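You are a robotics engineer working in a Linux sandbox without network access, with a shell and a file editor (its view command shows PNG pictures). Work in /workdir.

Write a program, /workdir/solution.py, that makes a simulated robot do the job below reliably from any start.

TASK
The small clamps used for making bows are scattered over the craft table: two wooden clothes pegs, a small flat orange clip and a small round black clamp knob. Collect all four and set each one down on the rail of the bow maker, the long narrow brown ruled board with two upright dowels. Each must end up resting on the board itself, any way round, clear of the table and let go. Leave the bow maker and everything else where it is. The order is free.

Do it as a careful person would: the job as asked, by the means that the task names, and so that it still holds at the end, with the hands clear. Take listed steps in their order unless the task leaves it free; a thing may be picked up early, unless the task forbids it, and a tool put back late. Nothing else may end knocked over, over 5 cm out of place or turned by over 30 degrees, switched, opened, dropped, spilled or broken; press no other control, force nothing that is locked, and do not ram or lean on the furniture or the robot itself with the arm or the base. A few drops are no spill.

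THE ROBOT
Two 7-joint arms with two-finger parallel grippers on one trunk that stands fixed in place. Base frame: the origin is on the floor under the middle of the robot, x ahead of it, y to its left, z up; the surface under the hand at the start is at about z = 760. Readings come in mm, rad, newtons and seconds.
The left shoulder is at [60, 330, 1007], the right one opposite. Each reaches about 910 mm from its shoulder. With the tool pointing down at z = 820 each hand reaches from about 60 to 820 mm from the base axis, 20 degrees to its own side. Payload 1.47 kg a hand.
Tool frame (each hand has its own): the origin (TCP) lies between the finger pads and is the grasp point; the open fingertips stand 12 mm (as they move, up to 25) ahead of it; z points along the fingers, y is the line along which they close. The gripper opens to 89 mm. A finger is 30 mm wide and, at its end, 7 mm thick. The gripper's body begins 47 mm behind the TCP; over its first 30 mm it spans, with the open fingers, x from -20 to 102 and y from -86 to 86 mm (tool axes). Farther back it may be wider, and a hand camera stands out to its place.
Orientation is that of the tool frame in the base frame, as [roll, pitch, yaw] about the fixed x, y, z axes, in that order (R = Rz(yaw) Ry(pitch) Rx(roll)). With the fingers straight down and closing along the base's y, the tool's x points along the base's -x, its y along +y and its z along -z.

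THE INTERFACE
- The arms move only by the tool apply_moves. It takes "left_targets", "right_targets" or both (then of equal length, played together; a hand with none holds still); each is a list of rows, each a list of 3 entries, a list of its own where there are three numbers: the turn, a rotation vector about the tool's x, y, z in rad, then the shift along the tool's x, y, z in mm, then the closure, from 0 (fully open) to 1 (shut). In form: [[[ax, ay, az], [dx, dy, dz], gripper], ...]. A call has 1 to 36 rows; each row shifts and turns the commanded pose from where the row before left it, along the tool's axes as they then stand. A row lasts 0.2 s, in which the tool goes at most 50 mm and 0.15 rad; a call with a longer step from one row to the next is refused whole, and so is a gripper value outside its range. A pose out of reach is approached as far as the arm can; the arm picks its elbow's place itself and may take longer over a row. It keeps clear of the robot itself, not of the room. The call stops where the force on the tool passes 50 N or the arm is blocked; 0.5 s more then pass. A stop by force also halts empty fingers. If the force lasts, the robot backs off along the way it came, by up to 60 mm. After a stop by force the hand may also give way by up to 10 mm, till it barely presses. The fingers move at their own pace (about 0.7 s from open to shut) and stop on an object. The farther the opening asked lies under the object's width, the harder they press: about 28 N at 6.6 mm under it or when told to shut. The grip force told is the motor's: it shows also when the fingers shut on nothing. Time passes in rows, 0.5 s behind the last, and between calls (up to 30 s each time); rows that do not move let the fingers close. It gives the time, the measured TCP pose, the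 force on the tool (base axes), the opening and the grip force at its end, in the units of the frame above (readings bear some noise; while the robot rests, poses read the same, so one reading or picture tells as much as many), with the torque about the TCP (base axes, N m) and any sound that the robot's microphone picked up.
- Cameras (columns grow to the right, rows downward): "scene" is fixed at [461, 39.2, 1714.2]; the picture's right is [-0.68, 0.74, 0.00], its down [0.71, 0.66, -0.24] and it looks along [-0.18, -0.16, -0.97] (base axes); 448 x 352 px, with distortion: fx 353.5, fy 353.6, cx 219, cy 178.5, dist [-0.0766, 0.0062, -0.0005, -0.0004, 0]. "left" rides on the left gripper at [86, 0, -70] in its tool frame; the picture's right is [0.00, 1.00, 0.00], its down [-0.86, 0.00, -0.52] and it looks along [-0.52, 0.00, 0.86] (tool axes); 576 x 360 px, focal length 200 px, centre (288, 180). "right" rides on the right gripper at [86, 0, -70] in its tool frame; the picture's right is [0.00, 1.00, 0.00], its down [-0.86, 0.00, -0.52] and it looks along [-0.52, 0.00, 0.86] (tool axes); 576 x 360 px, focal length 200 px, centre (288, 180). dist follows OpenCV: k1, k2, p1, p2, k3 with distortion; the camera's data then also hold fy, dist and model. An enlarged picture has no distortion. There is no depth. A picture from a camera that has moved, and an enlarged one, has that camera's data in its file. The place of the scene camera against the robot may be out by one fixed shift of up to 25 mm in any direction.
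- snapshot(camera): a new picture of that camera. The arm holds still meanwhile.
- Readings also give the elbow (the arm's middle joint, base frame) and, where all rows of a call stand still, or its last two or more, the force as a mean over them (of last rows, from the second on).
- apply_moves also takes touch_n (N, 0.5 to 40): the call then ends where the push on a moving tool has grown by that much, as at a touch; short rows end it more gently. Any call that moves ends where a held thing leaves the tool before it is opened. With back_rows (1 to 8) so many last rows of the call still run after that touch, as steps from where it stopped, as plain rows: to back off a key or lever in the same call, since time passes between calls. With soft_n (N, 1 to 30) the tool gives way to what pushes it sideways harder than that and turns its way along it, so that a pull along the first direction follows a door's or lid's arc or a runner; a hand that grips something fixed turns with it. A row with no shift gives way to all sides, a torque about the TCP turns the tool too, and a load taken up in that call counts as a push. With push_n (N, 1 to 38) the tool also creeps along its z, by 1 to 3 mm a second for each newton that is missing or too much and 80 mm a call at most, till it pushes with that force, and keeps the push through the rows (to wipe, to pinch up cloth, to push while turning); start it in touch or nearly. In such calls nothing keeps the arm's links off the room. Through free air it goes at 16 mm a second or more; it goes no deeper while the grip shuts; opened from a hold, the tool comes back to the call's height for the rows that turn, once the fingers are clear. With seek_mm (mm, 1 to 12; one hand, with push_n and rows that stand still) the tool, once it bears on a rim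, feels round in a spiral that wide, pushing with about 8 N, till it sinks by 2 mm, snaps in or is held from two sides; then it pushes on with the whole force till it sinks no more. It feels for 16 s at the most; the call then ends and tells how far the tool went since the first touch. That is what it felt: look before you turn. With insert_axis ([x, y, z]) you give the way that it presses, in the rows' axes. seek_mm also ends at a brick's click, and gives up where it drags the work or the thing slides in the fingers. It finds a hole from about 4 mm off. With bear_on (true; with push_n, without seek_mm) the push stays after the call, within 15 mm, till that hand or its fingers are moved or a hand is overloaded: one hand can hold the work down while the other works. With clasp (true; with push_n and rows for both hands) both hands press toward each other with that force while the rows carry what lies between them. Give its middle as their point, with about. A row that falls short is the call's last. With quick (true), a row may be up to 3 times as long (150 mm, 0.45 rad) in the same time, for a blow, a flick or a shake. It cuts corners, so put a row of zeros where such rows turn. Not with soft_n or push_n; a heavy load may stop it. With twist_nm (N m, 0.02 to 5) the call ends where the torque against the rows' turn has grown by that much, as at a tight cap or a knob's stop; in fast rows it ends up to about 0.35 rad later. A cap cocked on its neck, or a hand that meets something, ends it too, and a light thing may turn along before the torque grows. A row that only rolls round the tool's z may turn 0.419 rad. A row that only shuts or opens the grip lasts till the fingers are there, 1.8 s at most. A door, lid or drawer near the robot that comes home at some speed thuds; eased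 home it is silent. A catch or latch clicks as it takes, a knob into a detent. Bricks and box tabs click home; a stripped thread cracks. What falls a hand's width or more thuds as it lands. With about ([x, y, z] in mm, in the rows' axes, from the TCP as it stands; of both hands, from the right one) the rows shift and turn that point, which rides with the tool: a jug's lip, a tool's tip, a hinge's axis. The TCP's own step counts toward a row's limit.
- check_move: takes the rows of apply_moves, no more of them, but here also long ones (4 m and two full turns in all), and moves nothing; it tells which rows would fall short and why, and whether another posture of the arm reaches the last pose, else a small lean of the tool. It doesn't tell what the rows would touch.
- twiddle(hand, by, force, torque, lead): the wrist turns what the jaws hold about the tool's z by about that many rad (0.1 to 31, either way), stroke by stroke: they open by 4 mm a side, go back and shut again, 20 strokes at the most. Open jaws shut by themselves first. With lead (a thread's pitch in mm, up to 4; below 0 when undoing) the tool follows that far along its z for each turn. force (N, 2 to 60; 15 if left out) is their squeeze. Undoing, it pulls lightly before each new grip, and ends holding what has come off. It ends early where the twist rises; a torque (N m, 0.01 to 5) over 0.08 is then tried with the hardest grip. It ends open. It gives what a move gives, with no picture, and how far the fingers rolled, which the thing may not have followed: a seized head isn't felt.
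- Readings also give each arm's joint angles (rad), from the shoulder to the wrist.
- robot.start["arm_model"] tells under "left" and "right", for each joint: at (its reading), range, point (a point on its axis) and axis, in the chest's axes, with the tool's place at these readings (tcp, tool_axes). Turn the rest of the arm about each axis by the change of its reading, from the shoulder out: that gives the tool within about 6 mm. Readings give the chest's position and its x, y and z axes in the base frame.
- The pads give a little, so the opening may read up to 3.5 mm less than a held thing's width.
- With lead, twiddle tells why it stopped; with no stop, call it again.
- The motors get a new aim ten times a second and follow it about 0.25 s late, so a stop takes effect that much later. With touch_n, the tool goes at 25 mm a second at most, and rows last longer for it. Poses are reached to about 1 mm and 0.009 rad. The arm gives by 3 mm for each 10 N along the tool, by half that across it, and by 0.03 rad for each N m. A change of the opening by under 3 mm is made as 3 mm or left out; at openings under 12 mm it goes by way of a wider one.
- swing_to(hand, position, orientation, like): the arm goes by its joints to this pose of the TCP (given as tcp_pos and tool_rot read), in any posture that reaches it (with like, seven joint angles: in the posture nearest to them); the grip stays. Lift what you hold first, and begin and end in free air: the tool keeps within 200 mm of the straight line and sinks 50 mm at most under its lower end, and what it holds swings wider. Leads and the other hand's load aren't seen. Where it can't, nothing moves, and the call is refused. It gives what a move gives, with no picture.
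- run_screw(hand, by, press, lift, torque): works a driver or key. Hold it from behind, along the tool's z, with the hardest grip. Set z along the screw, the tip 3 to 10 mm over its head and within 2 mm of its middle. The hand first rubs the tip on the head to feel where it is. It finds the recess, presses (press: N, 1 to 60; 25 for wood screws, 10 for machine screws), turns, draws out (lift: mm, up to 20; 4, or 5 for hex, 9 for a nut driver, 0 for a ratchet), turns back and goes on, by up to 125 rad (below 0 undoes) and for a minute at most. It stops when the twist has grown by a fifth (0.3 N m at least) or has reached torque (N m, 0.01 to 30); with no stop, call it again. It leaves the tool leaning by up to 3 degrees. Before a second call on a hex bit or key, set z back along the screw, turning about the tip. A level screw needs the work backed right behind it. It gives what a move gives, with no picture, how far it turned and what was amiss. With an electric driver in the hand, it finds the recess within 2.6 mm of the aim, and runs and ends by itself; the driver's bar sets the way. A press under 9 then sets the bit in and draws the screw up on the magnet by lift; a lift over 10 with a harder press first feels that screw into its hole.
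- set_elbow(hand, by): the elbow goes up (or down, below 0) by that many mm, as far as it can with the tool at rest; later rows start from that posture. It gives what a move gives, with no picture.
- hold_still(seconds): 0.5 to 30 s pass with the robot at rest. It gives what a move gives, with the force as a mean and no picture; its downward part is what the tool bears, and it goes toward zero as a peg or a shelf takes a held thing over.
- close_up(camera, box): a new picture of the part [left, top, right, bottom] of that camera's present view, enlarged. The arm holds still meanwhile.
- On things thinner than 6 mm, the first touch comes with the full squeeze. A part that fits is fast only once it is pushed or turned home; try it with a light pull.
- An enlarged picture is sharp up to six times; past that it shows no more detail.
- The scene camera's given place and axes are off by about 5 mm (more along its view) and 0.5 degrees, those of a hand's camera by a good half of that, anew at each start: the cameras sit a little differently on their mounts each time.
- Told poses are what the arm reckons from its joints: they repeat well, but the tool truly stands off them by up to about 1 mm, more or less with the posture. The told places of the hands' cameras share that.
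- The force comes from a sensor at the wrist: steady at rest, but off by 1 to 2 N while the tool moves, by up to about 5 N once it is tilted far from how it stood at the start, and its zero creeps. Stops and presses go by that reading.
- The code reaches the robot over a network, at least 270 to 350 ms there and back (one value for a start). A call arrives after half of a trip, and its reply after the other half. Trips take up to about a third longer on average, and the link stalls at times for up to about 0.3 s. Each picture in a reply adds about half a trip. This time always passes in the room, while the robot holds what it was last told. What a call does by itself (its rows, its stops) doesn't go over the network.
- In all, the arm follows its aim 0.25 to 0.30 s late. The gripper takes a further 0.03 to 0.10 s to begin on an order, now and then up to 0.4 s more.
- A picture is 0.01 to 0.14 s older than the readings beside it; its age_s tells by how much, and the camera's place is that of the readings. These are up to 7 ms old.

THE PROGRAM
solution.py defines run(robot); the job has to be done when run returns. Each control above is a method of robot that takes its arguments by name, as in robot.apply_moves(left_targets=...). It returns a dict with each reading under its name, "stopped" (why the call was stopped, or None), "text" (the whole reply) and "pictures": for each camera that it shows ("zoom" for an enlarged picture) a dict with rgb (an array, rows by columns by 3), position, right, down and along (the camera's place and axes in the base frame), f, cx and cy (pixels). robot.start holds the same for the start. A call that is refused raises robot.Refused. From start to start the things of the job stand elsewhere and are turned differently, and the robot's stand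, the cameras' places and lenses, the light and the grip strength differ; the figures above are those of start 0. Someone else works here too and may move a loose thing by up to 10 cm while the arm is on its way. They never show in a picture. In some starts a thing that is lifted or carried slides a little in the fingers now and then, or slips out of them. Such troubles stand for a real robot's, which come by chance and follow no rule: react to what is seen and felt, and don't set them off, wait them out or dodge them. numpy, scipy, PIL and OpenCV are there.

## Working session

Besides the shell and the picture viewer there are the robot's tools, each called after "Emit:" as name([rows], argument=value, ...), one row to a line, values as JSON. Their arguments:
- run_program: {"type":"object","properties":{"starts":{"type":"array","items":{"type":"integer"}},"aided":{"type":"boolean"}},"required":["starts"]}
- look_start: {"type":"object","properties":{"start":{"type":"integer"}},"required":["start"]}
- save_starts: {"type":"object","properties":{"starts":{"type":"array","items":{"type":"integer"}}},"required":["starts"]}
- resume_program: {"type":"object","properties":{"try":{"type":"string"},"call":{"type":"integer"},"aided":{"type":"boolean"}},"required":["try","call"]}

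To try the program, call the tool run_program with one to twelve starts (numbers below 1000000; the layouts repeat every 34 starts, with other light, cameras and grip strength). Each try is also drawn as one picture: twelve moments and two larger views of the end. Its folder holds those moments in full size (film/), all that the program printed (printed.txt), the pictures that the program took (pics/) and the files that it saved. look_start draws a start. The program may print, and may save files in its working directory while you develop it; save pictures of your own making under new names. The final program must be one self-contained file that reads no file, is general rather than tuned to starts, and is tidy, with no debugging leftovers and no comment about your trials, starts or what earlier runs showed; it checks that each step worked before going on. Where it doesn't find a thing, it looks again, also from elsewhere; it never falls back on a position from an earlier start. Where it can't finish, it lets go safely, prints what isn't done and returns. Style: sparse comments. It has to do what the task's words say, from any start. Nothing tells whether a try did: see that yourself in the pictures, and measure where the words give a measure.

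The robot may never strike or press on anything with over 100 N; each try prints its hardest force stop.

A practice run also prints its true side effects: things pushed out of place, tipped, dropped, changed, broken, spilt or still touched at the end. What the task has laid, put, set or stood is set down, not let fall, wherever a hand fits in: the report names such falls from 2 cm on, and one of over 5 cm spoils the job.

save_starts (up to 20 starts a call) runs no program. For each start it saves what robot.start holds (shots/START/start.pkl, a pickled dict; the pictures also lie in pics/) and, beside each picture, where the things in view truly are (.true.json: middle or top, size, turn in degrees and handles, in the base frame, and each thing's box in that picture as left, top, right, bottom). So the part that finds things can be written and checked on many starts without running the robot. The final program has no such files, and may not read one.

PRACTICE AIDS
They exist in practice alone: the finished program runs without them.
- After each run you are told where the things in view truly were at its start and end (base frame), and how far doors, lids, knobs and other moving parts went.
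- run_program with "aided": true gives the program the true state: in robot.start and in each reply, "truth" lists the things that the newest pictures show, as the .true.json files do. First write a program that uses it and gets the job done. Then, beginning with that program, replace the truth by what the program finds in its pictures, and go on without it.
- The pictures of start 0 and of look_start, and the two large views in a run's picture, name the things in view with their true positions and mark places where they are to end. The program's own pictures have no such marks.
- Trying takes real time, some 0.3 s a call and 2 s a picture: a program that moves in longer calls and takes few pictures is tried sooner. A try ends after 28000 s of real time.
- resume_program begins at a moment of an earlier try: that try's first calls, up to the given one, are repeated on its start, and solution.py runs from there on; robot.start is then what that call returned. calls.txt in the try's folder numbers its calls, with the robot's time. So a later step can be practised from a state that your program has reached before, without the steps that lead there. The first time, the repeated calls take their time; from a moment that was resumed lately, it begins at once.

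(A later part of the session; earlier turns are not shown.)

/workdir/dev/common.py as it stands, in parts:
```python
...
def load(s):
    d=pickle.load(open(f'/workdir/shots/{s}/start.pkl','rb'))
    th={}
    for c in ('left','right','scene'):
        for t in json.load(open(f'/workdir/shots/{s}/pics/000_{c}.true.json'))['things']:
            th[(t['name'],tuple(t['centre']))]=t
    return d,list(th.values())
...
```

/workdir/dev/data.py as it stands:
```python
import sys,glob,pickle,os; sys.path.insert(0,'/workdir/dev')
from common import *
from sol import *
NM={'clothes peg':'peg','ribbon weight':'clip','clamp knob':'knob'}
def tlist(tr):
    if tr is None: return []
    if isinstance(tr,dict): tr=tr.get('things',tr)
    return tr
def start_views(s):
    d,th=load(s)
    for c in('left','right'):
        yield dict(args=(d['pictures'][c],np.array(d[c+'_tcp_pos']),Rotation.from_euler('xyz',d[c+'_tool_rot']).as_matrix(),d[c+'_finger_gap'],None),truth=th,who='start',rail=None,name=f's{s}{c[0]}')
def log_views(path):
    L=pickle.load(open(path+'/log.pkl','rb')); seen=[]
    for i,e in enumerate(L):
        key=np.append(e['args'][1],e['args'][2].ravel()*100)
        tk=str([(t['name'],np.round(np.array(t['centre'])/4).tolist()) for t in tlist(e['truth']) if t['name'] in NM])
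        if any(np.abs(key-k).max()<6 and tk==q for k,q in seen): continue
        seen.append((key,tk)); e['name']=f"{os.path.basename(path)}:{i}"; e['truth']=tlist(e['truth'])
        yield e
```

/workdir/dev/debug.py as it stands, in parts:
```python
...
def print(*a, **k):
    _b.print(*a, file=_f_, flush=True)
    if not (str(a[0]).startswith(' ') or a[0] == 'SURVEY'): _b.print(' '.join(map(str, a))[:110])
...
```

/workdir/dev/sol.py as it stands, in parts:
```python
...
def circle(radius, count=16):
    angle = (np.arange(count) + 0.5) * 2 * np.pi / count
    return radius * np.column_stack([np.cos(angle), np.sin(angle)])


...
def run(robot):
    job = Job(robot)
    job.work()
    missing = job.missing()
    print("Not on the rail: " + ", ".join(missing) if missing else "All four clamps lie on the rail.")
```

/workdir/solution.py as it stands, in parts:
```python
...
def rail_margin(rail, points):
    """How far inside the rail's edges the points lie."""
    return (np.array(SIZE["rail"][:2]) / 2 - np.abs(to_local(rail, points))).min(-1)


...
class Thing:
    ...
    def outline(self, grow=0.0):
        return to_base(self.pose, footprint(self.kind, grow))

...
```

Emit:
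run_program(starts=[57,58,59,60,61,62,63,64,65,66,67,68])

```text
start 57: the program ran to its end; ended at 170 s after 100 calls; force stops 0; side effects: none; picture: runs/009_start57/film.png
truly, at the start (base frame, mm): clothes peg middle [335.0, -435.0, 765.0], turned -132.0 degrees; bow maker middle [490.0, -70.0, 824.0], turned -79.0 degrees; clothes peg middle [290.0, 49.0, 765.0], turned -62.0 degrees; ribbon weight middle [345.0, -105.0, 765.0], turned 132.0 degrees; clamp knob middle [510.0, 412.0, 770.0], turned 97.0 degrees; glass jar middle [635.0, -143.0, 807.0], turned 90.0 degrees; jingle bell middle [621.0, -146.0, 774.0], turned 128.0 degrees; jingle bell middle [641.0, -165.0, 774.0], turned 170.0 degrees; jingle bell middle [640.0, -126.0, 774.0], turned 88.0 degrees; box of gift tags middle [643.0, -319.0, 780.0], turned 90.0 degrees; painted wood ornament middle [643.0, -235.0, 763.0], turned 90.0 degrees; jingle bell middle [661.0, -144.0, 774.0], turned -150.0 degrees; snowflake ribbon spool middle [636.0, 221.0, 793.0], turned 90.0 degrees; marker pen middle [400.0, 360.0, 769.0], turned 90.0 degrees; wired end of the snowflake spool middle [725.0, 152.0, 830.0], turned to -0.2 degrees (shut 0.0, open 70.0); third back dotted ribbon tail middle [738.0, -387.0, 839.0], turned to -0.0 degrees (shut 0.0, open 55.0)
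truly, at the end (base frame, mm): clothes peg middle [513.0, -177.0, 781.0], turned 121.0 degrees; bow maker middle [490.0, -70.0, 824.0], turned -79.0 degrees; clothes peg middle [469.0, 28.0, 781.0], turned -99.0 degrees; ribbon weight middle [522.0, -239.0, 781.0], turned -99.0 degrees; clamp knob middle [458.0, 96.0, 786.0], turned 167.0 degrees; marker pen middle [400.0, 360.0, 769.0], turned 90.0 degrees
truly, parts that move: wired end of the snowflake spool turns from 0 (shut) to 70 (open) degrees: -0.2 at the start, -0.2 to -0.2 on the way, -0.2 at the end; third back dotted ribbon tail turns from 0 (shut) to 55 (open) degrees: -0 at the start, -0 to -0 on the way, -0 at the end; second back candy striped ribbon tail turns from 0 (shut) to 55 (open) degrees: -0 at the start, -0 to -0 on the way, -0 at the end; first back candy striped ribbon tail turns from 0 (shut) to 55 (open) degrees: -0 at the start, -0 to -0 on the way, -0 at the end; jute ruffle turns from 0 (shut) to 35 (open) degrees: -0 at the start, -0 to -0 on the way, -0 at the end; tool case lid turns from 0 (shut) to 110 (open) degrees: -0 at the start, -0 to -0 on the way, -0 at the end; second back dotted ribbon tail turns from 0 (shut) to 55 (open) degrees: -0 at the start, -0 to -0 on the way, -0 at the end
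All four clamps lie on the rail.

start 58: the program ran to its end; ended at 162 s after 103 calls; force stops 0; side effects: none; picture: runs/009_start58/film.png
truly, at the start (base frame, mm): clothes peg middle [318.0, -45.0, 765.0], turned -70.0 degrees; bow maker middle [550.0, 50.0, 824.0], turned 90.0 degrees; clothes peg middle [381.0, 132.0, 765.0], turned -32.0 degrees; ribbon weight middle [428.0, 24.0, 765.0], turned 116.0 degrees; clamp knob middle [506.0, 317.0, 770.0], turned 91.0 degrees; marker pen middle [450.0, 410.0, 769.0], turned 90.0 degrees; glass jar middle [685.0, -93.0, 807.0], turned 90.0 degrees; snowflake ribbon spool middle [686.0, 271.0, 793.0], turned 90.0 degrees; jingle bell middle [671.0, -96.0, 774.0], turned 128.0 degrees; jingle bell middle [690.0, -76.0, 774.0], turned 88.0 degrees; jingle bell middle [691.0, -115.0, 774.0], turned 170.0 degrees; jingle bell middle [711.0, -94.0, 774.0], turned -150.0 degrees; silver light bulb middle [703.0, 51.0, 767.0], turned 178.0 degrees; painted wood ornament middle [693.0, -185.0, 763.0], turned 90.0 degrees
truly, at the end (base frame, mm): clothes peg middle [551.0, -55.0, 781.0], turned -69.0 degrees; bow maker middle [550.0, 50.0, 824.0], turned 90.0 degrees; clothes peg middle [549.0, 165.0, 781.0], turned 60.0 degrees; ribbon weight middle [550.0, -124.0, 781.0], turned 90.0 degrees; clamp knob middle [549.0, 224.0, 786.0], turned 90.0 degrees; marker pen middle [450.0, 410.0, 769.0], turned 90.0 degrees
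truly, parts that move: wired end of the snowflake spool turns from 0 (shut) to 70 (open) degrees: -0.2 at the start, -0.2 to -0.2 on the way, -0.2 at the end; tool case lid turns from 0 (shut) to 110 (open) degrees: -0 at the start, -0 to -0 on the way, -0 at the end; second back candy striped ribbon tail turns from 0 (shut) to 55 (open) degrees: -0 at the start, -0 to -0 on the way, -0 at the end
All four clamps lie on the rail.

start 59: the program ran to its end; ended at 173 s after 102 calls; force stops 0; side effects: none; picture: runs/009_start59/film.png
truly, at the start (base frame, mm): clothes peg middle [348.0, -298.0, 765.0], turned 23.0 degrees; bow maker middle [550.0, 0.0, 824.0], turned 90.0 degrees; clothes peg middle [426.0, 165.0, 765.0], turned 1.0 degrees; ribbon weight middle [358.0, -86.0, 765.0], turned -136.0 degrees; clamp knob middle [483.0, 126.0, 770.0], turned -76.0 degrees; marker pen middle [450.0, 360.0, 769.0], turned 90.0 degrees; snowflake ribbon spool middle [686.0, 221.0, 793.0], turned 90.0 degrees
truly, at the end (base frame, mm): clothes peg middle [548.0, -103.0, 781.0], turned -70.0 degrees; bow maker middle [550.0, 0.0, 824.0], turned 90.0 degrees; clothes peg middle [551.0, 113.0, 781.0], turned -70.0 degrees; ribbon weight middle [555.0, -170.0, 781.0], turned -90.0 degrees; clamp knob middle [555.0, 179.0, 786.0], turned -56.0 degrees; marker pen middle [450.0, 360.0, 769.0], turned 90.0 degrees
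truly, parts that move: wired end of the snowflake spool turns from 0 (shut) to 70 (open) degrees: -0.2 at the start, -0.2 to -0.2 on the way, -0.2 at the end; tool case lid turns from 0 (shut) to 110 (open) degrees: -0 at the start, -0 to -0 on the way, -0 at the end; first back candy striped ribbon tail turns from 0 (shut) to 55 (open) degrees: -0 at the start, -0 to -0 on the way, -0 at the end; third back dotted ribbon tail turns from 0 (shut) to 55 (open) degrees: -0 at the start, -0 to -0 on the way, -0 at the end
All four clamps lie on the rail.

start 60: the program ran to its end; ended at 172 s after 111 calls; force stops 0; side effects: none; picture: runs/009_start60/film.png
truly, at the start (base frame, mm): clothes peg middle [240.0, -130.0, 765.0], turned -66.0 degrees; bow maker middle [466.0, 42.0, 824.0], turned 95.0 degrees; clothes peg middle [262.0, 65.0, 765.0], turned 24.0 degrees; ribbon weight middle [357.0, 53.0, 765.0], turned 100.0 degrees; clamp knob middle [331.0, 294.0, 770.0], turned -69.0 degrees; snowflake ribbon spool middle [586.0, 271.0, 793.0], turned 90.0 degrees; marker pen middle [350.0, 410.0, 769.0], turned 90.0 degrees; glass jar middle [585.0, -93.0, 807.0], turned 90.0 degrees; wired end of the snowflake spool middle [675.0, 202.0, 830.0], turned to -0.2 degrees (shut 0.0, open 70.0); jingle bell middle [571.0, -96.0, 774.0], turned 128.0 degrees; jingle bell middle [591.0, -115.0, 774.0], turned 170.0 degrees; jingle bell middle [590.0, -76.0, 774.0], turned 88.0 degrees; jingle bell middle [611.0, -94.0, 774.0], turned -150.0 degrees; painted wood ornament middle [593.0, -185.0, 763.0], turned 90.0 degrees; tool case lid middle [669.0, 153.0, 787.0], turned to -0.0 degrees (shut 0.0, open 110.0); box of gift tags middle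 [593.0, -269.0, 780.0], turned 90.0 degrees
truly, at the end (base frame, mm): clothes peg middle [471.0, -58.0, 781.0], turned -65.0 degrees; bow maker middle [466.0, 42.0, 824.0], turned 95.0 degrees; clothes peg middle [455.0, 153.0, 781.0], turned 64.0 degrees; ribbon weight middle [451.0, 217.0, 781.0], turned 94.0 degrees; clamp knob middle [487.0, -128.0, 786.0], turned -74.0 degrees; marker pen middle [350.0, 410.0, 769.0], turned 90.0 degrees; snowflake ribbon spool middle [586.0, 271.0, 793.0], turned 90.0 degrees; box of gift tags middle [593.0, -269.0, 780.0], turned 90.0 degrees; first back candy striped ribbon tail middle [671.0, -368.0, 822.0], turned to -0.0 degrees (shut 0.0, open 55.0); green bauble middle [559.0, 559.0, 790.0], turned 90.0 degrees; third back dotted ribbon tail middle [687.0, -337.0, 839.0], turned to -0.0 degrees (shut 0.0, open 55.0)
truly, parts that move: wired end of the snowflake spool turns from 0 (shut) to 70 (open) degrees: -0.2 at the start, -0.2 to -0.2 on the way, -0.2 at the end; tool case lid turns from 0 (shut) to 110 (open) degrees: -0 at the start, -0 to -0 on the way, -0 at the end; first back candy striped ribbon tail turns from 0 (shut) to 55 (open) degrees: -0 at the start, -0 to -0 on the way, -0 at the end; third back dotted ribbon tail turns from 0 (shut) to 55 (open) degrees: -0 at the start, -0 to -0 on the way, -0 at the end; second back candy striped ribbon tail turns from 0 (shut) to 55 (open) degrees: -0 at the start, -0 to -0 on the way, -0 at the end; jute ruffle turns from 0 (shut) to 35 (open) degrees: -0 at the start, -0 to -0 on the way, -0 at the end
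All four clamps lie on the rail.

start 61: the program ran to its end; ended at 181 s after 109 calls; force stops 0; side effects: none; picture: runs/009_start61/film.png
truly, at the start (base frame, mm): clothes peg middle [335.0, -460.0, 765.0], turned -26.0 degrees; bow maker middle [519.0, -174.0, 824.0], turned 84.0 degrees; clothes peg middle [419.0, 104.0, 765.0], turned -163.0 degrees; ribbon weight middle [452.0, 61.0, 765.0], turned 112.0 degrees; clamp knob middle [498.0, 306.0, 770.0], turned 147.0 degrees; marker pen middle [450.0, 310.0, 769.0], turned 90.0 degrees; snowflake ribbon spool middle [686.0, 171.0, 793.0], turned 90.0 degrees
truly, at the end (base frame, mm): clothes peg middle [515.0, -218.0, 781.0], turned 104.0 degrees; bow maker middle [519.0, -174.0, 824.0], turned 84.0 degrees; clothes peg middle [506.0, -282.0, 781.0], turned 104.0 degrees; ribbon weight middle [535.0, -1.0, 781.0], turned 84.0 degrees; clamp knob middle [535.0, -51.0, 786.0], turned -180.0 degrees; marker pen middle [450.0, 310.0, 769.0], turned 90.0 degrees
truly, parts that move: wired end of the snowflake spool turns from 0 (shut) to 70 (open) degrees: -0.2 at the start, -0.2 to -0.2 on the way, -0.2 at the end; tool case lid turns from 0 (shut) to 110 (open) degrees: -0 at the start, -0 to -0 on the way, -0 at the end; first back candy striped ribbon tail turns from 0 (shut) to 55 (open) degrees: -0 at the start, -0 to -0 on the way, -0 at the end; third back dotted ribbon tail turns from 0 (shut) to 55 (open) degrees: -0 at the start, -0 to -0 on the way, -0 at the end; second back candy striped ribbon tail turns from 0 (shut) to 55 (open) degrees: -0 at the start, -0 to -0 on the way, -0 at the end
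All four clamps lie on the rail.

start 62: the program ran to its end; ended at 298 s after 173 calls; force stops 0; side effects: none; picture: runs/009_start62/film.png
truly, at the start (base frame, mm): clothes peg middle [350.0, -150.0, 765.0], turned -96.0 degrees; bow maker middle [479.0, -208.0, 824.0], turned -93.0 degrees; clothes peg middle [337.0, -58.0, 765.0], turned -28.0 degrees; ribbon weight middle [287.0, -136.0, 765.0], turned -157.0 degrees; clamp knob middle [287.0, 32.0, 770.0], turned 170.0 degrees; snowflake ribbon spool middle [636.0, 171.0, 793.0], turned 90.0 degrees; silver light bulb middle [653.0, -49.0, 767.0], turned 178.0 degrees; wired end of the snowflake spool middle [725.0, 102.0, 830.0], turned to -0.2 degrees (shut 0.0, open 70.0); rope offcut middle [688.0, -23.0, 764.0], turned 92.0 degrees; tool case lid middle [719.0, 53.0, 787.0], turned to -0.0 degrees (shut 0.0, open 110.0); glass jar middle [635.0, -193.0, 807.0], turned 90.0 degrees; clear tool case middle [715.0, 52.0, 773.0], turned 166.0 degrees; star wood slice middle [714.0, -15.0, 764.0], turned 90.0 degrees; jingle bell middle [640.0, -176.0, 774.0], turned 88.0 degrees; jingle bell middle [621.0, -196.0, 774.0], turned 128.0 degrees; embossing stylus middle [711.0, 60.0, 769.0], turned 166.0 degrees
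truly, at the end (base frame, mm): clothes peg middle [483.0, -95.0, 781.0], turned -72.0 degrees; bow maker middle [479.0, -208.0, 824.0], turned -93.0 degrees; clothes peg middle [471.0, -321.0, 781.0], turned 68.0 degrees; ribbon weight middle [469.0, -382.0, 781.0], turned -92.0 degrees; clamp knob middle [486.0, -31.0, 786.0], turned 162.0 degrees; marker pen middle [400.0, 310.0, 769.0], turned 90.0 degrees; green bauble middle [609.0, 459.0, 790.0], turned 90.0 degrees
truly, parts that move: wired end of the snowflake spool turns from 0 (shut) to 70 (open) degrees: -0.2 at the start, -0.2 to -0.2 on the way, -0.2 at the end; tool case lid turns from 0 (shut) to 110 (open) degrees: -0 at the start, -0 to -0 on the way, -0 at the end; first back candy striped ribbon tail turns from 0 (shut) to 55 (open) degrees: -0 at the start, -0 to -0 on the way, -0 at the end; third back dotted ribbon tail turns from 0 (shut) to 55 (open) degrees: -0 at the start, -0 to -0 on the way, -0 at the end; second back candy striped ribbon tail turns from 0 (shut) to 55 (open) degrees: -0 at the start, -0 to -0 on the way, -0 at the end; jute ruffle turns from 0 (shut) to 35 (open) degrees: -0 at the start, -0 to -0 on the way, -0 at the end; second back dotted ribbon tail turns from 0 (shut) to 55 (open) degrees: -0 at the start, -0 to -0 on the way, -0 at the end
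Looking again: the knob does not look right from close by
Looking again: the clip slipped out
Looking again: the peg slipped out
Looking again: the peg slipped out
All four clamps lie on the rail.

start 63: the program ran to its end; ended at 200 s after 116 calls; force stops 0; side effects: none; picture: runs/009_start63/film.png
truly, at the start (base frame, mm): clothes peg middle [278.0, -141.0, 765.0], turned -114.0 degrees; bow maker middle [454.0, -107.0, 824.0], turned -89.0 degrees; clothes peg middle [481.0, 212.0, 765.0], turned 154.0 degrees; ribbon weight middle [313.0, 131.0, 765.0], turned 38.0 degrees; clamp knob middle [267.0, 477.0, 770.0], turned 156.0 degrees; glass jar middle [635.0, -94.0, 807.0], turned 90.0 degrees; jingle bell middle [621.0, -96.0, 774.0], turned 128.0 degrees; jingle bell middle [640.0, -115.0, 774.0], turned 170.0 degrees; jingle bell middle [640.0, -76.0, 774.0], turned 88.0 degrees; jingle bell middle [661.0, -94.0, 774.0], turned -150.0 degrees; painted wood ornament middle [643.0, -185.0, 763.0], turned 90.0 degrees; box of gift tags middle [643.0, -270.0, 780.0], turned 90.0 degrees; marker pen middle [400.0, 410.0, 769.0], turned 90.0 degrees; silver light bulb middle [653.0, 51.0, 767.0], turned 178.0 degrees; snowflake ribbon spool middle [636.0, 271.0, 793.0], turned 90.0 degrees; rope offcut middle [688.0, 76.0, 764.0], turned 92.0 degrees
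truly, at the end (base frame, mm): clothes peg middle [455.0, -215.0, 781.0], turned 69.0 degrees; bow maker middle [454.0, -107.0, 824.0], turned -89.0 degrees; clothes peg middle [451.0, -64.0, 781.0], turned -120.0 degrees; ribbon weight middle [451.0, 63.0, 781.0], turned -91.0 degrees; clamp knob middle [453.0, 2.0, 786.0], turned 156.0 degrees; marker pen middle [400.0, 410.0, 769.0], turned 90.0 degrees; snowflake ribbon spool middle [636.0, 271.0, 793.0], turned 90.0 degrees
truly, parts that move: wired end of the snowflake spool turns from 0 (shut) to 70 (open) degrees: -0.2 at the start, -0.2 to -0.2 on the way, -0.2 at the end; tool case lid turns from 0 (shut) to 110 (open) degrees: -0 at the start, -0 to -0 on the way, -0 at the end; first back candy striped ribbon tail turns from 0 (shut) to 55 (open) degrees: -0 at the start, -0 to -0 on the way, -0 at the end; third back dotted ribbon tail turns from 0 (shut) to 55 (open) degrees: -0 at the start, -0 to -0 on the way, -0 at the end; second back candy striped ribbon tail turns from 0 (shut) to 55 (open) degrees: -0 at the start, -0 to -0 on the way, -0 at the end; jute ruffle turns from 0 (shut) to 35 (open) degrees: -0 at the start, -0 to -0 on the way, -0 at the end
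Looking again: the knob does not look right from close by
All four clamps lie on the rail.

start 64: the program ran to its end; ended at 196 s after 120 calls; force stops 0; side effects: none; picture: runs/009_start64/film.png
truly, at the start (base frame, mm): clothes peg middle [435.0, -235.0, 765.0], turned -126.0 degrees; bow maker middle [550.0, 0.0, 824.0], turned 90.0 degrees; clothes peg middle [422.0, 47.0, 765.0], turned 14.0 degrees; ribbon weight middle [429.0, -155.0, 765.0], turned -144.0 degrees; clamp knob middle [564.0, 323.0, 770.0], turned 115.0 degrees; marker pen middle [450.0, 360.0, 769.0], turned 90.0 degrees; glass jar middle [685.0, -143.0, 807.0], turned 90.0 degrees; jingle bell middle [671.0, -146.0, 774.0], turned 128.0 degrees; jingle bell middle [691.0, -165.0, 774.0], turned 170.0 degrees; jingle bell middle [690.0, -126.0, 774.0], turned 88.0 degrees; snowflake ribbon spool middle [686.0, 221.0, 793.0], turned 90.0 degrees; jingle bell middle [711.0, -144.0, 774.0], turned -150.0 degrees; painted wood ornament middle [693.0, -235.0, 763.0], turned 90.0 degrees; box of gift tags middle [693.0, -319.0, 780.0], turned 90.0 degrees; silver light bulb middle [703.0, 1.0, 767.0], turned 178.0 degrees; wired end of the snowflake spool middle [775.0, 152.0, 830.0], turned to -0.2 degrees (shut 0.0, open 70.0)
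truly, at the end (base frame, mm): clothes peg middle [551.0, -108.0, 781.0], turned -70.0 degrees; bow maker middle [550.0, 0.0, 824.0], turned 90.0 degrees; clothes peg middle [548.0, 116.0, 781.0], turned 60.0 degrees; ribbon weight middle [553.0, -175.0, 781.0], turned -110.0 degrees; clamp knob middle [552.0, 176.0, 786.0], turned 114.0 degrees; marker pen middle [450.0, 360.0, 769.0], turned 90.0 degrees
truly, parts that move: wired end of the snowflake spool turns from 0 (shut) to 70 (open) degrees: -0.2 at the start, -0.2 to -0.2 on the way, -0.2 at the end; second back candy striped ribbon tail turns from 0 (shut) to 55 (open) degrees: -0 at the start, -0 to -0 on the way, -0 at the end; third back dotted ribbon tail turns from 0 (shut) to 55 (open) degrees: -0 at the start, -0 to -0 on the way, -0 at the end; first back candy striped ribbon tail turns from 0 (shut) to 55 (open) degrees: -0 at the start, -0 to -0 on the way, -0 at the end; tool case lid turns from 0 (shut) to 110 (open) degrees: -0 at the start, -0 to -0 on the way, -0 at the end
Looking again: the clip slipped out
All four clamps lie on the rail.

start 65: the program ran to its end; ended at 177 s after 104 calls; force stops 0; side effects: none; picture: runs/009_start65/film.png
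truly, at the start (base frame, mm): clothes peg middle [467.0, -222.0, 765.0], turned 38.0 degrees; bow maker middle [550.0, 0.0, 824.0], turned 90.0 degrees; clothes peg middle [467.0, -100.0, 765.0], turned -45.0 degrees; ribbon weight middle [350.0, -80.0, 765.0], turned -83.0 degrees; clamp knob middle [377.0, 285.0, 770.0], turned 153.0 degrees; glass jar middle [685.0, -143.0, 807.0], turned 90.0 degrees; jingle bell middle [671.0, -146.0, 774.0], turned 128.0 degrees; jingle bell middle [691.0, -165.0, 774.0], turned 170.0 degrees; box of gift tags middle [693.0, -319.0, 780.0], turned 90.0 degrees; painted wood ornament middle [693.0, -235.0, 763.0], turned 90.0 degrees; jingle bell middle [690.0, -126.0, 774.0], turned 88.0 degrees; jingle bell middle [711.0, -144.0, 774.0], turned -150.0 degrees; marker pen middle [450.0, 360.0, 769.0], turned 90.0 degrees
truly, at the end (base frame, mm): clothes peg middle [552.0, -110.0, 781.0], turned 111.0 degrees; bow maker middle [550.0, 0.0, 824.0], turned 90.0 degrees; clothes peg middle [544.0, 103.0, 781.0], turned 110.0 degrees; ribbon weight middle [549.0, -176.0, 781.0], turned -90.0 degrees; clamp knob middle [551.0, 169.0, 786.0], turned 153.0 degrees; marker pen middle [450.0, 360.0, 769.0], turned 90.0 degrees
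truly, parts that move: wired end of the snowflake spool turns from 0 (shut) to 70 (open) degrees: -0.2 at the start, -0.2 to -0.2 on the way, -0.2 at the end; tool case lid turns from 0 (shut) to 110 (open) degrees: -0 at the start, -0 to -0 on the way, -0 at the end; second back candy striped ribbon tail turns from 0 (shut) to 55 (open) degrees: -0 at the start, -0 to -0 on the way, -0 at the end; third back dotted ribbon tail turns from 0 (shut) to 55 (open) degrees: -0 at the start, -0 to -0 on the way, -0 at the end; first back candy striped ribbon tail turns from 0 (shut) to 55 (open) degrees: -0 at the start, -0 to -0 on the way, -0 at the end
All four clamps lie on the rail.

start 66: the program ran to its end; ended at 177 s after 103 calls; force stops 0; side effects: none; picture: runs/009_start66/film.png
truly, at the start (base frame, mm): clothes peg middle [355.0, -350.0, 765.0], turned 99.0 degrees; bow maker middle [500.0, 50.0, 824.0], turned 90.0 degrees; clothes peg middle [288.0, 128.0, 765.0], turned -106.0 degrees; ribbon weight middle [354.0, -44.0, 765.0], turned -73.0 degrees; clamp knob middle [396.0, 129.0, 770.0], turned -121.0 degrees; glass jar middle [635.0, -93.0, 807.0], turned 90.0 degrees; jingle bell middle [621.0, -96.0, 774.0], turned 128.0 degrees; jingle bell middle [641.0, -115.0, 774.0], turned 170.0 degrees; jingle bell middle [640.0, -76.0, 774.0], turned 88.0 degrees; painted wood ornament middle [643.0, -185.0, 763.0], turned 90.0 degrees; jingle bell middle [661.0, -94.0, 774.0], turned -150.0 degrees; marker pen middle [400.0, 410.0, 769.0], turned 90.0 degrees; box of gift tags middle [643.0, -269.0, 780.0], turned 90.0 degrees; snowflake ribbon spool middle [636.0, 271.0, 793.0], turned 90.0 degrees
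truly, at the end (base frame, mm): clothes peg middle [501.0, 153.0, 781.0], turned 110.0 degrees; bow maker middle [500.0, 50.0, 824.0], turned 90.0 degrees; clothes peg middle [498.0, -57.0, 781.0], turned -110.0 degrees; ribbon weight middle [500.0, -123.0, 781.0], turned -90.0 degrees; clamp knob middle [503.0, 224.0, 786.0], turned -132.0 degrees; marker pen middle [400.0, 410.0, 769.0], turned 90.0 degrees; snowflake ribbon spool middle [636.0, 271.0, 793.0], turned 90.0 degrees
truly, parts that move: wired end of the snowflake spool turns from 0 (shut) to 70 (open) degrees: -0.2 at the start, -0.2 to -0.2 on the way, -0.2 at the end; tool case lid turns from 0 (shut) to 110 (open) degrees: -0 at the start, -0 to -0 on the way, -0 at the end; second back candy striped ribbon tail turns from 0 (shut) to 55 (open) degrees: -0 at the start, -0 to -0 on the way, -0 at the end; first back candy striped ribbon tail turns from 0 (shut) to 55 (open) degrees: -0 at the start, -0 to -0 on the way, -0 at the end; third back dotted ribbon tail turns from 0 (shut) to 55 (open) degrees: -0 at the start, -0 to -0 on the way, -0 at the end; second back dotted ribbon tail turns from 0 (shut) to 55 (open) degrees: -0 at the start, -0 to -0 on the way, -0 at the end
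All four clamps lie on the rail.

start 67: the program ran to its end; ended at 231 s after 141 calls; force stops 0; side effects: none; picture: runs/009_start67/film.png
truly, at the start (base frame, mm): clothes peg middle [393.0, -243.0, 765.0], turned 135.0 degrees; bow maker middle [490.0, 33.0, 824.0], turned 81.0 degrees; clothes peg middle [320.0, 142.0, 765.0], turned -117.0 degrees; ribbon weight middle [464.0, -274.0, 765.0], turned 62.0 degrees; clamp knob middle [280.0, 262.0, 770.0], turned 44.0 degrees; glass jar middle [635.0, -144.0, 807.0], turned 90.0 degrees; jingle bell middle [621.0, -146.0, 774.0], turned 128.0 degrees; jingle bell middle [640.0, -126.0, 774.0], turned 88.0 degrees; jingle bell middle [640.0, -165.0, 774.0], turned 170.0 degrees; jingle bell middle [661.0, -144.0, 774.0], turned -150.0 degrees; painted wood ornament middle [643.0, -235.0, 763.0], turned 90.0 degrees; box of gift tags middle [643.0, -320.0, 780.0], turned 90.0 degrees; silver light bulb middle [653.0, 1.0, 767.0], turned 178.0 degrees; marker pen middle [400.0, 360.0, 769.0], turned 90.0 degrees; snowflake ribbon spool middle [636.0, 221.0, 793.0], turned 90.0 degrees; rope offcut middle [688.0, 26.0, 764.0], turned 92.0 degrees
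truly, at the end (base frame, mm): clothes peg middle [499.0, 130.0, 781.0], turned -79.0 degrees; bow maker middle [490.0, 33.0, 824.0], turned 81.0 degrees; clothes peg middle [475.0, -76.0, 781.0], turned -119.0 degrees; ribbon weight middle [461.0, -151.0, 781.0], turned 81.0 degrees; clamp knob middle [516.0, 198.0, 786.0], turned 46.0 degrees; marker pen middle [400.0, 360.0, 769.0], turned 90.0 degrees
truly, parts that move: wired end of the snowflake spool turns from 0 (shut) to 70 (open) degrees: -0.2 at the start, -0.2 to -0.2 on the way, -0.2 at the end; tool case lid turns from 0 (shut) to 110 (open) degrees: -0 at the start, -0 to -0 on the way, -0 at the end; third back dotted ribbon tail turns from 0 (shut) to 55 (open) degrees: -0 at the start, -0 to -0 on the way, -0 at the end; first back candy striped ribbon tail turns from 0 (shut) to 55 (open) degrees: -0 at the start, -0 to -0 on the way, -0 at the end; second back candy striped ribbon tail turns from 0 (shut) to 55 (open) degrees: -0 at the start, -0 to -0 on the way, -0 at the end; jute ruffle turns from 0 (shut) to 35 (open) degrees: -0 at the start, -0 to -0 on the way, -0 at the end
Looking again: the peg slipped out
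Looking again: the peg slipped out
All four clamps lie on the rail.

start 68: the program ran to its end; ended at 205 s after 120 calls; force stops 0; side effects: none; picture: runs/009_start68/film.png
truly, at the start (base frame, mm): clothes peg middle [334.0, -279.0, 765.0], turned -149.0 degrees; bow maker middle [518.0, -35.0, 824.0], turned -89.0 degrees; clothes peg middle [419.0, -74.0, 765.0], turned 148.0 degrees; ribbon weight middle [433.0, 88.0, 765.0], turned 88.0 degrees; clamp knob middle [417.0, 245.0, 770.0], turned 124.0 degrees; snowflake ribbon spool middle [636.0, 221.0, 793.0], turned 90.0 degrees; marker pen middle [400.0, 360.0, 769.0], turned 90.0 degrees; wired end of the snowflake spool middle [725.0, 152.0, 830.0], turned to -0.2 degrees (shut 0.0, open 70.0); tool case lid middle [719.0, 103.0, 787.0], turned to -0.0 degrees (shut 0.0, open 110.0); glass jar middle [635.0, -143.0, 807.0], turned 90.0 degrees; jingle bell middle [621.0, -146.0, 774.0], turned 128.0 degrees; clear tool case middle [715.0, 102.0, 773.0], turned 166.0 degrees; silver light bulb middle [653.0, 1.0, 767.0], turned 178.0 degrees; red mesh roll middle [743.0, 322.0, 801.0], turned 96.0 degrees; jingle bell middle [641.0, -165.0, 774.0], turned 170.0 degrees; box of gift tags middle [643.0, -319.0, 780.0], turned 90.0 degrees
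truly, at the end (base frame, mm): clothes peg middle [519.0, 75.0, 781.0], turned 110.0 degrees; bow maker middle [518.0, -35.0, 824.0], turned -89.0 degrees; clothes peg middle [520.0, -147.0, 781.0], turned -110.0 degrees; ribbon weight middle [521.0, -211.0, 781.0], turned 90.0 degrees; clamp knob middle [524.0, 137.0, 786.0], turned 113.0 degrees; marker pen middle [400.0, 360.0, 769.0], turned 90.0 degrees
truly, parts that move: wired end of the snowflake spool turns from 0 (shut) to 70 (open) degrees: -0.2 at the start, -0.2 to -0.2 on the way, -0.2 at the end; tool case lid turns from 0 (shut) to 110 (open) degrees: -0 at the start, -0 to -0 on the way, -0 at the end; first back candy striped ribbon tail turns from 0 (shut) to 55 (open) degrees: -0 at the start, -0 to -0 on the way, -0 at the end; third back dotted ribbon tail turns from 0 (shut) to 55 (open) degrees: -0 at the start, -0 to -0 on the way, -0 at the end; second back candy striped ribbon tail turns from 0 (shut) to 55 (open) degrees: -0 at the start, -0 to -0 on the way, -0 at the end; jute ruffle turns from 0 (shut) to 35 (open) degrees: -0 at the start, -0 to -0 on the way, -0 at the end
Looking again: missed the clip
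All four clamps lie on the rail.
```

```bash
cd /workdir && ls runs/009_start62 && cat dev/margins.py && cmp dev/sol.py solution.py && echo same
```

```text
calls.txt
film
film.png
pics
printed.txt
solution.py
import sys; sys.path.insert(0,'/workdir/dev')
from data import *
for p in sorted(glob.glob(f'runs/{sys.argv[1]}*')):
    L=pickle.load(open(p+'/log.pkl','rb'))
    th={}
    for e in L[-2:]:
        for t in tlist(e['truth']): th[(t['name'],tuple(t['centre']))]=t
    th=list(th.values()); b=[t for t in th if t['name']=='bow maker'][0]
    r=np.array([*b['centre'][:2],np.radians(b['yaw'])])
    T=[Thing(NM[t['name']],np.array([*t['centre'][:2],np.radians(t['yaw']+(90 if NM[t['name']]=='clip' else 0))])) for t in th if t['name'] in NM]
    gap=min(np.linalg.norm(a.outline()[:,None]-c.outline()[None],axis=2).min() for i,a in enumerate(T) for c in T[:i])
    print(p[5:],[(t.kind[0],*np.round(to_local(r,t.pose[None])[0]).astype(int).tolist(),round(rail_margin(r,t.outline()).min())) for t in T],'gap',round(gap),'rail err',np.round((L[-1]['rail']-r)[:2]))
same
```

View /workdir/runs/009_start62/film.png

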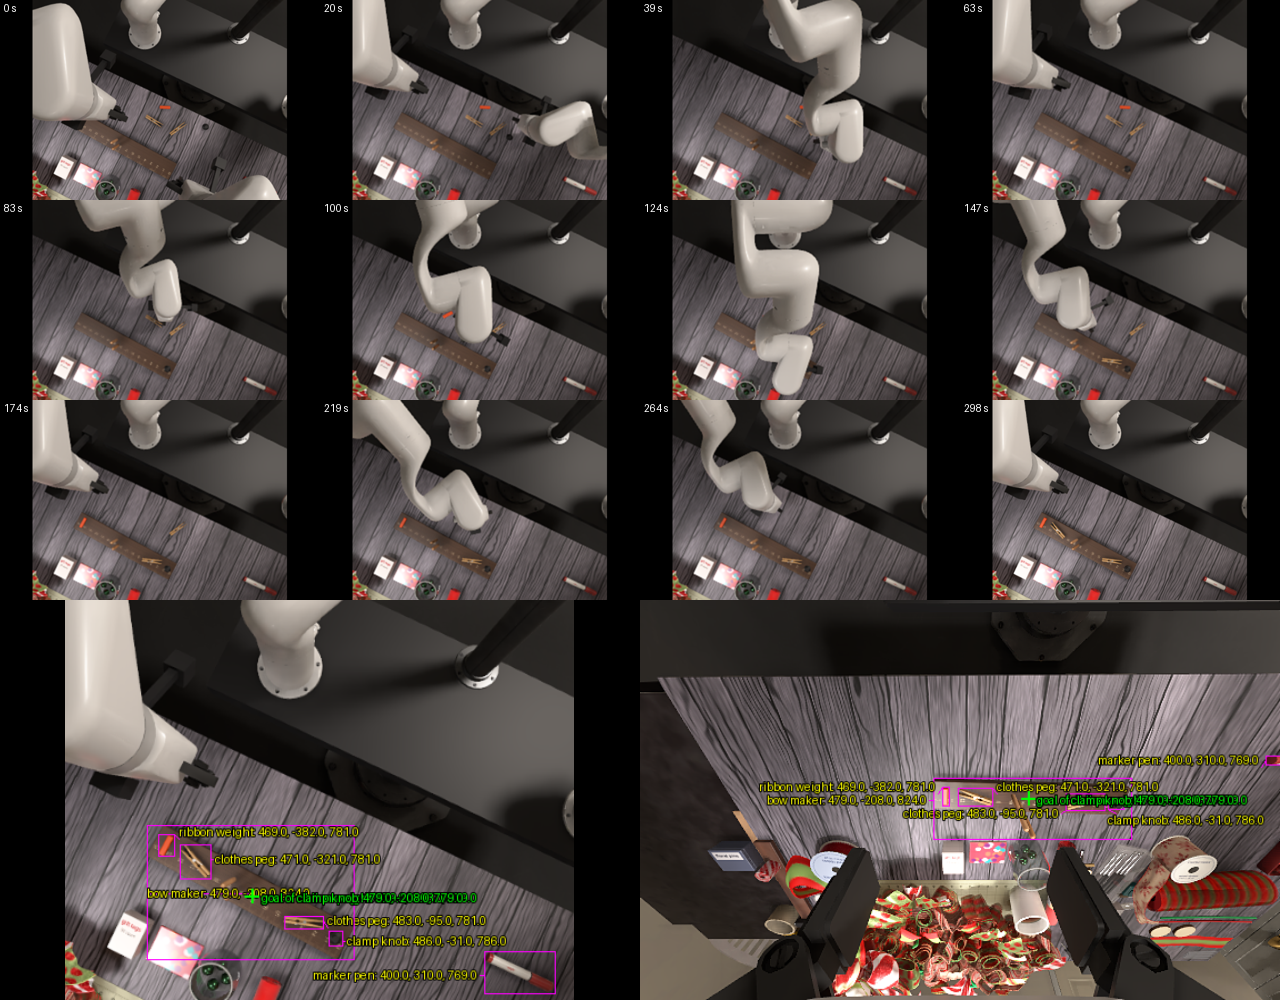

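```bash
cd /workdir && cat > dev/m009.py <<'E'
import sys; sys.path.insert(0,'/workdir')
from solution import *
D={57:((490,-70,-79),(513,-177,121),(469,28,-99),(522,-239,-99),(458,96,0)),
58:((550,50,90),(551,-55,-69),(549,165,60),(550,-124,90),(549,224,0)),
59:((550,0,90),(548,-103,-70),(551,113,-70),(555,-170,-90),(555,179,0)),
60:((466,42,95),(471,-58,-65),(455,153,64),(451,217,94),(487,-128,0)),
61:((519,-174,84),(515,-218,104),(506,-282,104),(535,-1,84),(535,-51,0)),
62:((479,-208,-93),(483,-95,-72),(471,-321,68),(469,-382,-92),(486,-31,0)),
63:((454,-107,-89),(455,-215,69),(451,-64,-120),(451,63,-91),(453,2,0)),
64:((550,0,90),(551,-108,-70),(548,116,60),(553,-175,-110),(552,176,0)),
65:((550,0,90),(552,-110,111),(544,103,110),(549,-176,-90),(551,169,0)),
66:((500,50,90),(501,153,110),(498,-57,-110),(500,-123,-90),(503,224,0)),
67:((490,33,81),(499,130,-79),(475,-76,-119),(461,-151,81),(516,198,0)),
68:((518,-35,-89),(519,75,110),(520,-147,-110),(521,-211,90),(524,137,0))}
for s,v in D.items():
    r=np.array([v[0][0],v[0][1],np.radians(v[0][2])])
    T=[Thing(k,np.array([p[0],p[1],np.radians(p[2]+(90 if k=='clip' else 0))])) for k,p in zip(('peg','peg','clip','knob'),v[1:])]
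    gap=min(np.linalg.norm(a.outline()[:,None]-c.outline()[None],axis=2).min() for i,a in enumerate(T) for c in T[:i])
    print(s,[(t.kind,round(rail_margin(r,t.outline()).min())) for t in T],'gap',round(gap))
E
python3 dev/m009.py; head -c 1500 runs/009_start68/calls.txt; echo; cat runs/009_start68/printed.txt; ls runs/009_start68/pics | head -80 | tr '\n' ' '
```

```text
57 [('peg', 12), ('peg', 13), ('clip', 11), ('knob', 19)] gap 21
58 [('peg', 13), ('peg', 8), ('clip', 13), ('knob', 14)] gap 16
59 [('peg', 13), ('peg', 14), ('clip', 8), ('knob', 9)] gap 20
60 [('peg', 11), ('peg', 8), ('clip', 13), ('knob', 15)] gap 23
61 [('peg', 14), ('peg', 13), ('clip', 11), ('knob', 18)] gap 11
62 [('peg', 12), ('peg', 13), ('clip', 12), ('knob', 11)] gap 17
63 [('peg', 13), ('peg', 7), ('clip', 13), ('knob', 20)] gap 21
64 [('peg', 14), ('peg', 7), ('clip', 9), ('knob', 12)] gap 15
65 [('peg', 12), ('peg', 9), ('clip', 12), ('knob', 19)] gap 21
66 [('peg', 14), ('peg', 13), ('clip', 13), ('knob', 14)] gap 24
67 [('peg', 8), ('peg', 12), ('clip', 8), ('knob', 21)] gap 24
68 [('peg', 12), ('peg', 14), ('clip', 13), ('knob', 12)] gap 17
1 1.7 s apply_moves
2 3.0 s swing_to
3 4.6 s apply_moves
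4 5.7 s swing_to
5 6.0 s snapshot
6 6.6 s snapshot
7 8.6 s check_move
8 10.4 s apply_moves
9 10.9 s snapshot
10 11.5 s check_move
11 12.6 s apply_moves
12 17.9 s apply_moves
13 18.2 s snapshot
14 19.6 s apply_moves
15 23.4 s apply_moves
16 24.7 s apply_moves
17 26.0 s apply_moves
18 26.4 s check_move
19 30.5 s apply_moves
20 30.8 s snapshot
21 34.8 s apply_moves
22 36.1 s apply_moves
23 37.2 s apply_moves
24 38.7 s apply_moves
25 39.0 s snapshot
26 42.6 s apply_moves
27 45.4 s swing_to
28 45.7 s snapshot
29 46.3 s snapshot
30 48.2 s check_move
31 52.0 s apply_moves
32 52.4 s snapshot
33 53.0 s check_move
34 54.8 s apply_moves
35 60.0 s apply_moves
36 60.3 s snapshot
37 61.7 s apply_moves
38 65.5 s apply_moves
39 67.0 s apply_moves
40 68.5 s apply_moves
41 70.1 s apply_moves
42 73.3 s apply_moves
43 74.5 s swing_to
44 74.8 s snapshot
45 75.4 s snapshot
46 77.6 s check_move
47 80.6 s apply_moves
48 81.0 s snapshot
49 81.7 s check_move
50 82.7 s apply_moves
51 88.0 s apply_moves
52 88.3 s snapshot
53 89.6 s apply_moves
54 93.3 s apply_moves
55 94.7 s apply_moves
56 96.0 s apply_moves
57 96.8 s check_move
58 99.9 s apply_moves
59 101.4 s apply_moves
60 101.7 s snapshot
61 103.0 s apply_moves
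62 107.0 s apply_moves
63 108.2 s apply_moves
64 109.3 s apply_moves
65 110.8 s apply_moves
66 111.1 s snapshot
67 113.5 s apply_moves
68 115.1 s swing_to
69 115.4 s snapshot
70 115.9 s snapshot
71 117.9 s check_move
72 120.7 s apply_mo
Looking again: missed the clip
All four clamps lie on the rail.
000_left.json 000_left.png 000_right.json 000_right.png 000_scene.json 000_scene.png 006_left.json 006_left.png 007_right.json 007_right.png 010_right.json 010_right.png 016_right.json 016_right.png 025_right.json 025_right.png 031_right.json 031_right.png 035_left.json 035_left.png 036_right.json 036_right.png 040_right.json 040_right.png 046_right.json 046_right.png 056_left.json 056_left.png 057_right.json 057_right.png 061_right.json 061_right.png 066_right.json 066_right.png 076_right.json 076_right.png 083_right.json 083_right.png 087_left.json 087_left.png 088_right.json 088_right.png 092_left.json 092_left.png 097_left.json 097_left.png 105_left.json 105_left.png 112_left.json 112_left.png 116_left.json 116_left.png 117_right.json 117_right.png 120_right.json 120_right.png 125_right.json 125_right.png 136_right.json 136_right.png 142_right.json 142_right.png 146_left.json 146_left.png 147_right.json 147_right.png 
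```

View /workdir/runs/009_start68/film.png

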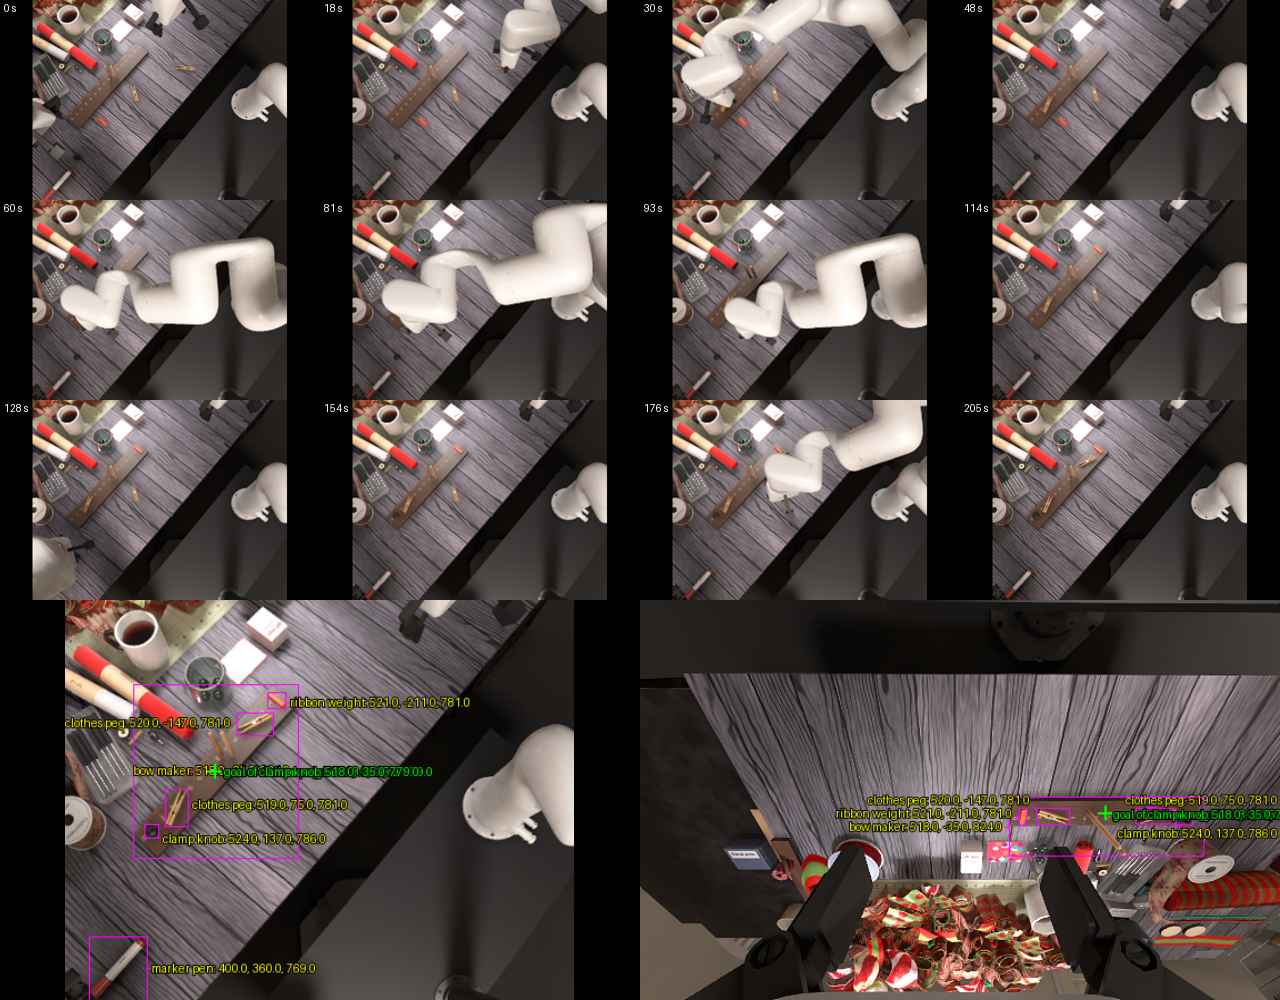

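```bash
cd /workdir && cat > dev/sheet9.py <<'E'
import sys,json,cv2,numpy as np,glob
sys.path.insert(0,'/workdir')
def sheet(run,names,pt,out):
    ims=[]
    for n in names:
        f=glob.glob(f'runs/{run}/pics/{n}*.png')[0]
        im=cv2.imread(f); c=json.load(open(f[:-4]+'.json'))
        d=np.array(pt)-c['position']; z=d@c['along']
        u=c['cx']+c['f']*(d@c['right'])/z; v=c['cy']+c['f']*(d@c['down'])/z
        cv2.circle(im,(int(u),int(v)),int(200*30/z),(0,255,0),1)
        cv2.putText(im,run[4:]+' '+n,(4,14),0,0.5,(0,255,255),1)
        ims.append(im)
    cv2.imwrite(out,np.vstack([np.hstack(ims[i:i+2]) for i in range(0,len(ims),2)]))
if __name__=='__main__':
    sheet('009_start68',['040','046','061','066'],[433,88,765],'dev/s68.png')
E
python3 dev/sheet9.py; ls runs/009_start62/pics/*.png | head -14 | xargs -n1 basename | tr '\n' ' '; echo; ls runs/009_start63/pics/*.png | xargs -n1 basename | tr '\n' ' '
```

```text
000_left.png 000_right.png 000_scene.png 006_left.png 007_right.png 011_left.png 016_left.png 021_left.png 022_right.png 026_right.png 031_right.png 040_right.png 047_right.png 051_left.png 
000_left.png 000_right.png 000_scene.png 006_left.png 007_right.png 011_left.png 016_left.png 021_left.png 022_right.png 026_left.png 031_left.png 040_left.png 047_left.png 051_left.png 052_right.png 056_left.png 061_left.png 070_left.png 077_left.png 081_left.png 082_right.png 086_right.png 091_right.png 101_right.png 108_right.png 112_left.png 113_right.png 116_left.png 121_left.png 131_left.png 137_left.png 141_left.png 142_right.png 
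```

View /workdir/dev/s68.png

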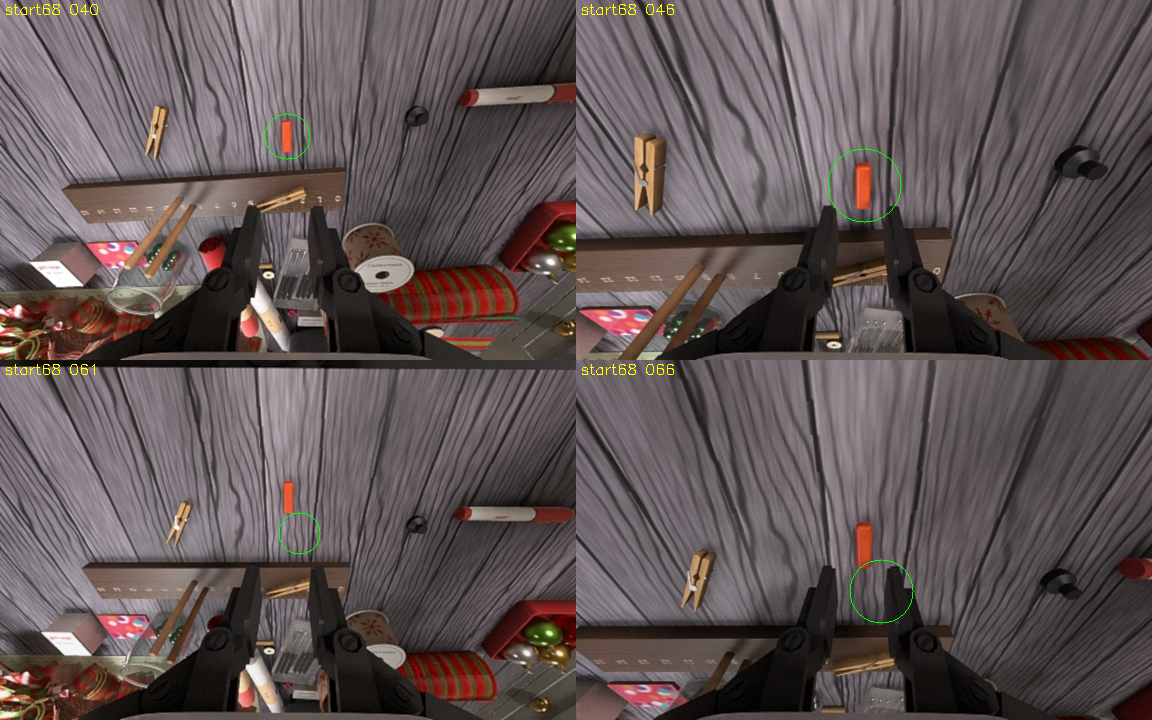

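```bash
cd /workdir && python3 - <<'E'
import sys; sys.path.insert(0,'dev')
from sheet9 import *
sheet('009_start62',['011','016'],[287,32,770],'dev/s62.png')
sheet('009_start63',['011','016'],[267,477,770],'dev/s63.png')
sheet('009_start62',['026','031'],[287,32,770],'dev/s62b.png')
cv2.imwrite('dev/s6263.png',np.vstack([cv2.imread('dev/s62.png'),cv2.imread('dev/s62b.png'),cv2.imread('dev/s63.png')]))
E
```

```text
(no output)
```

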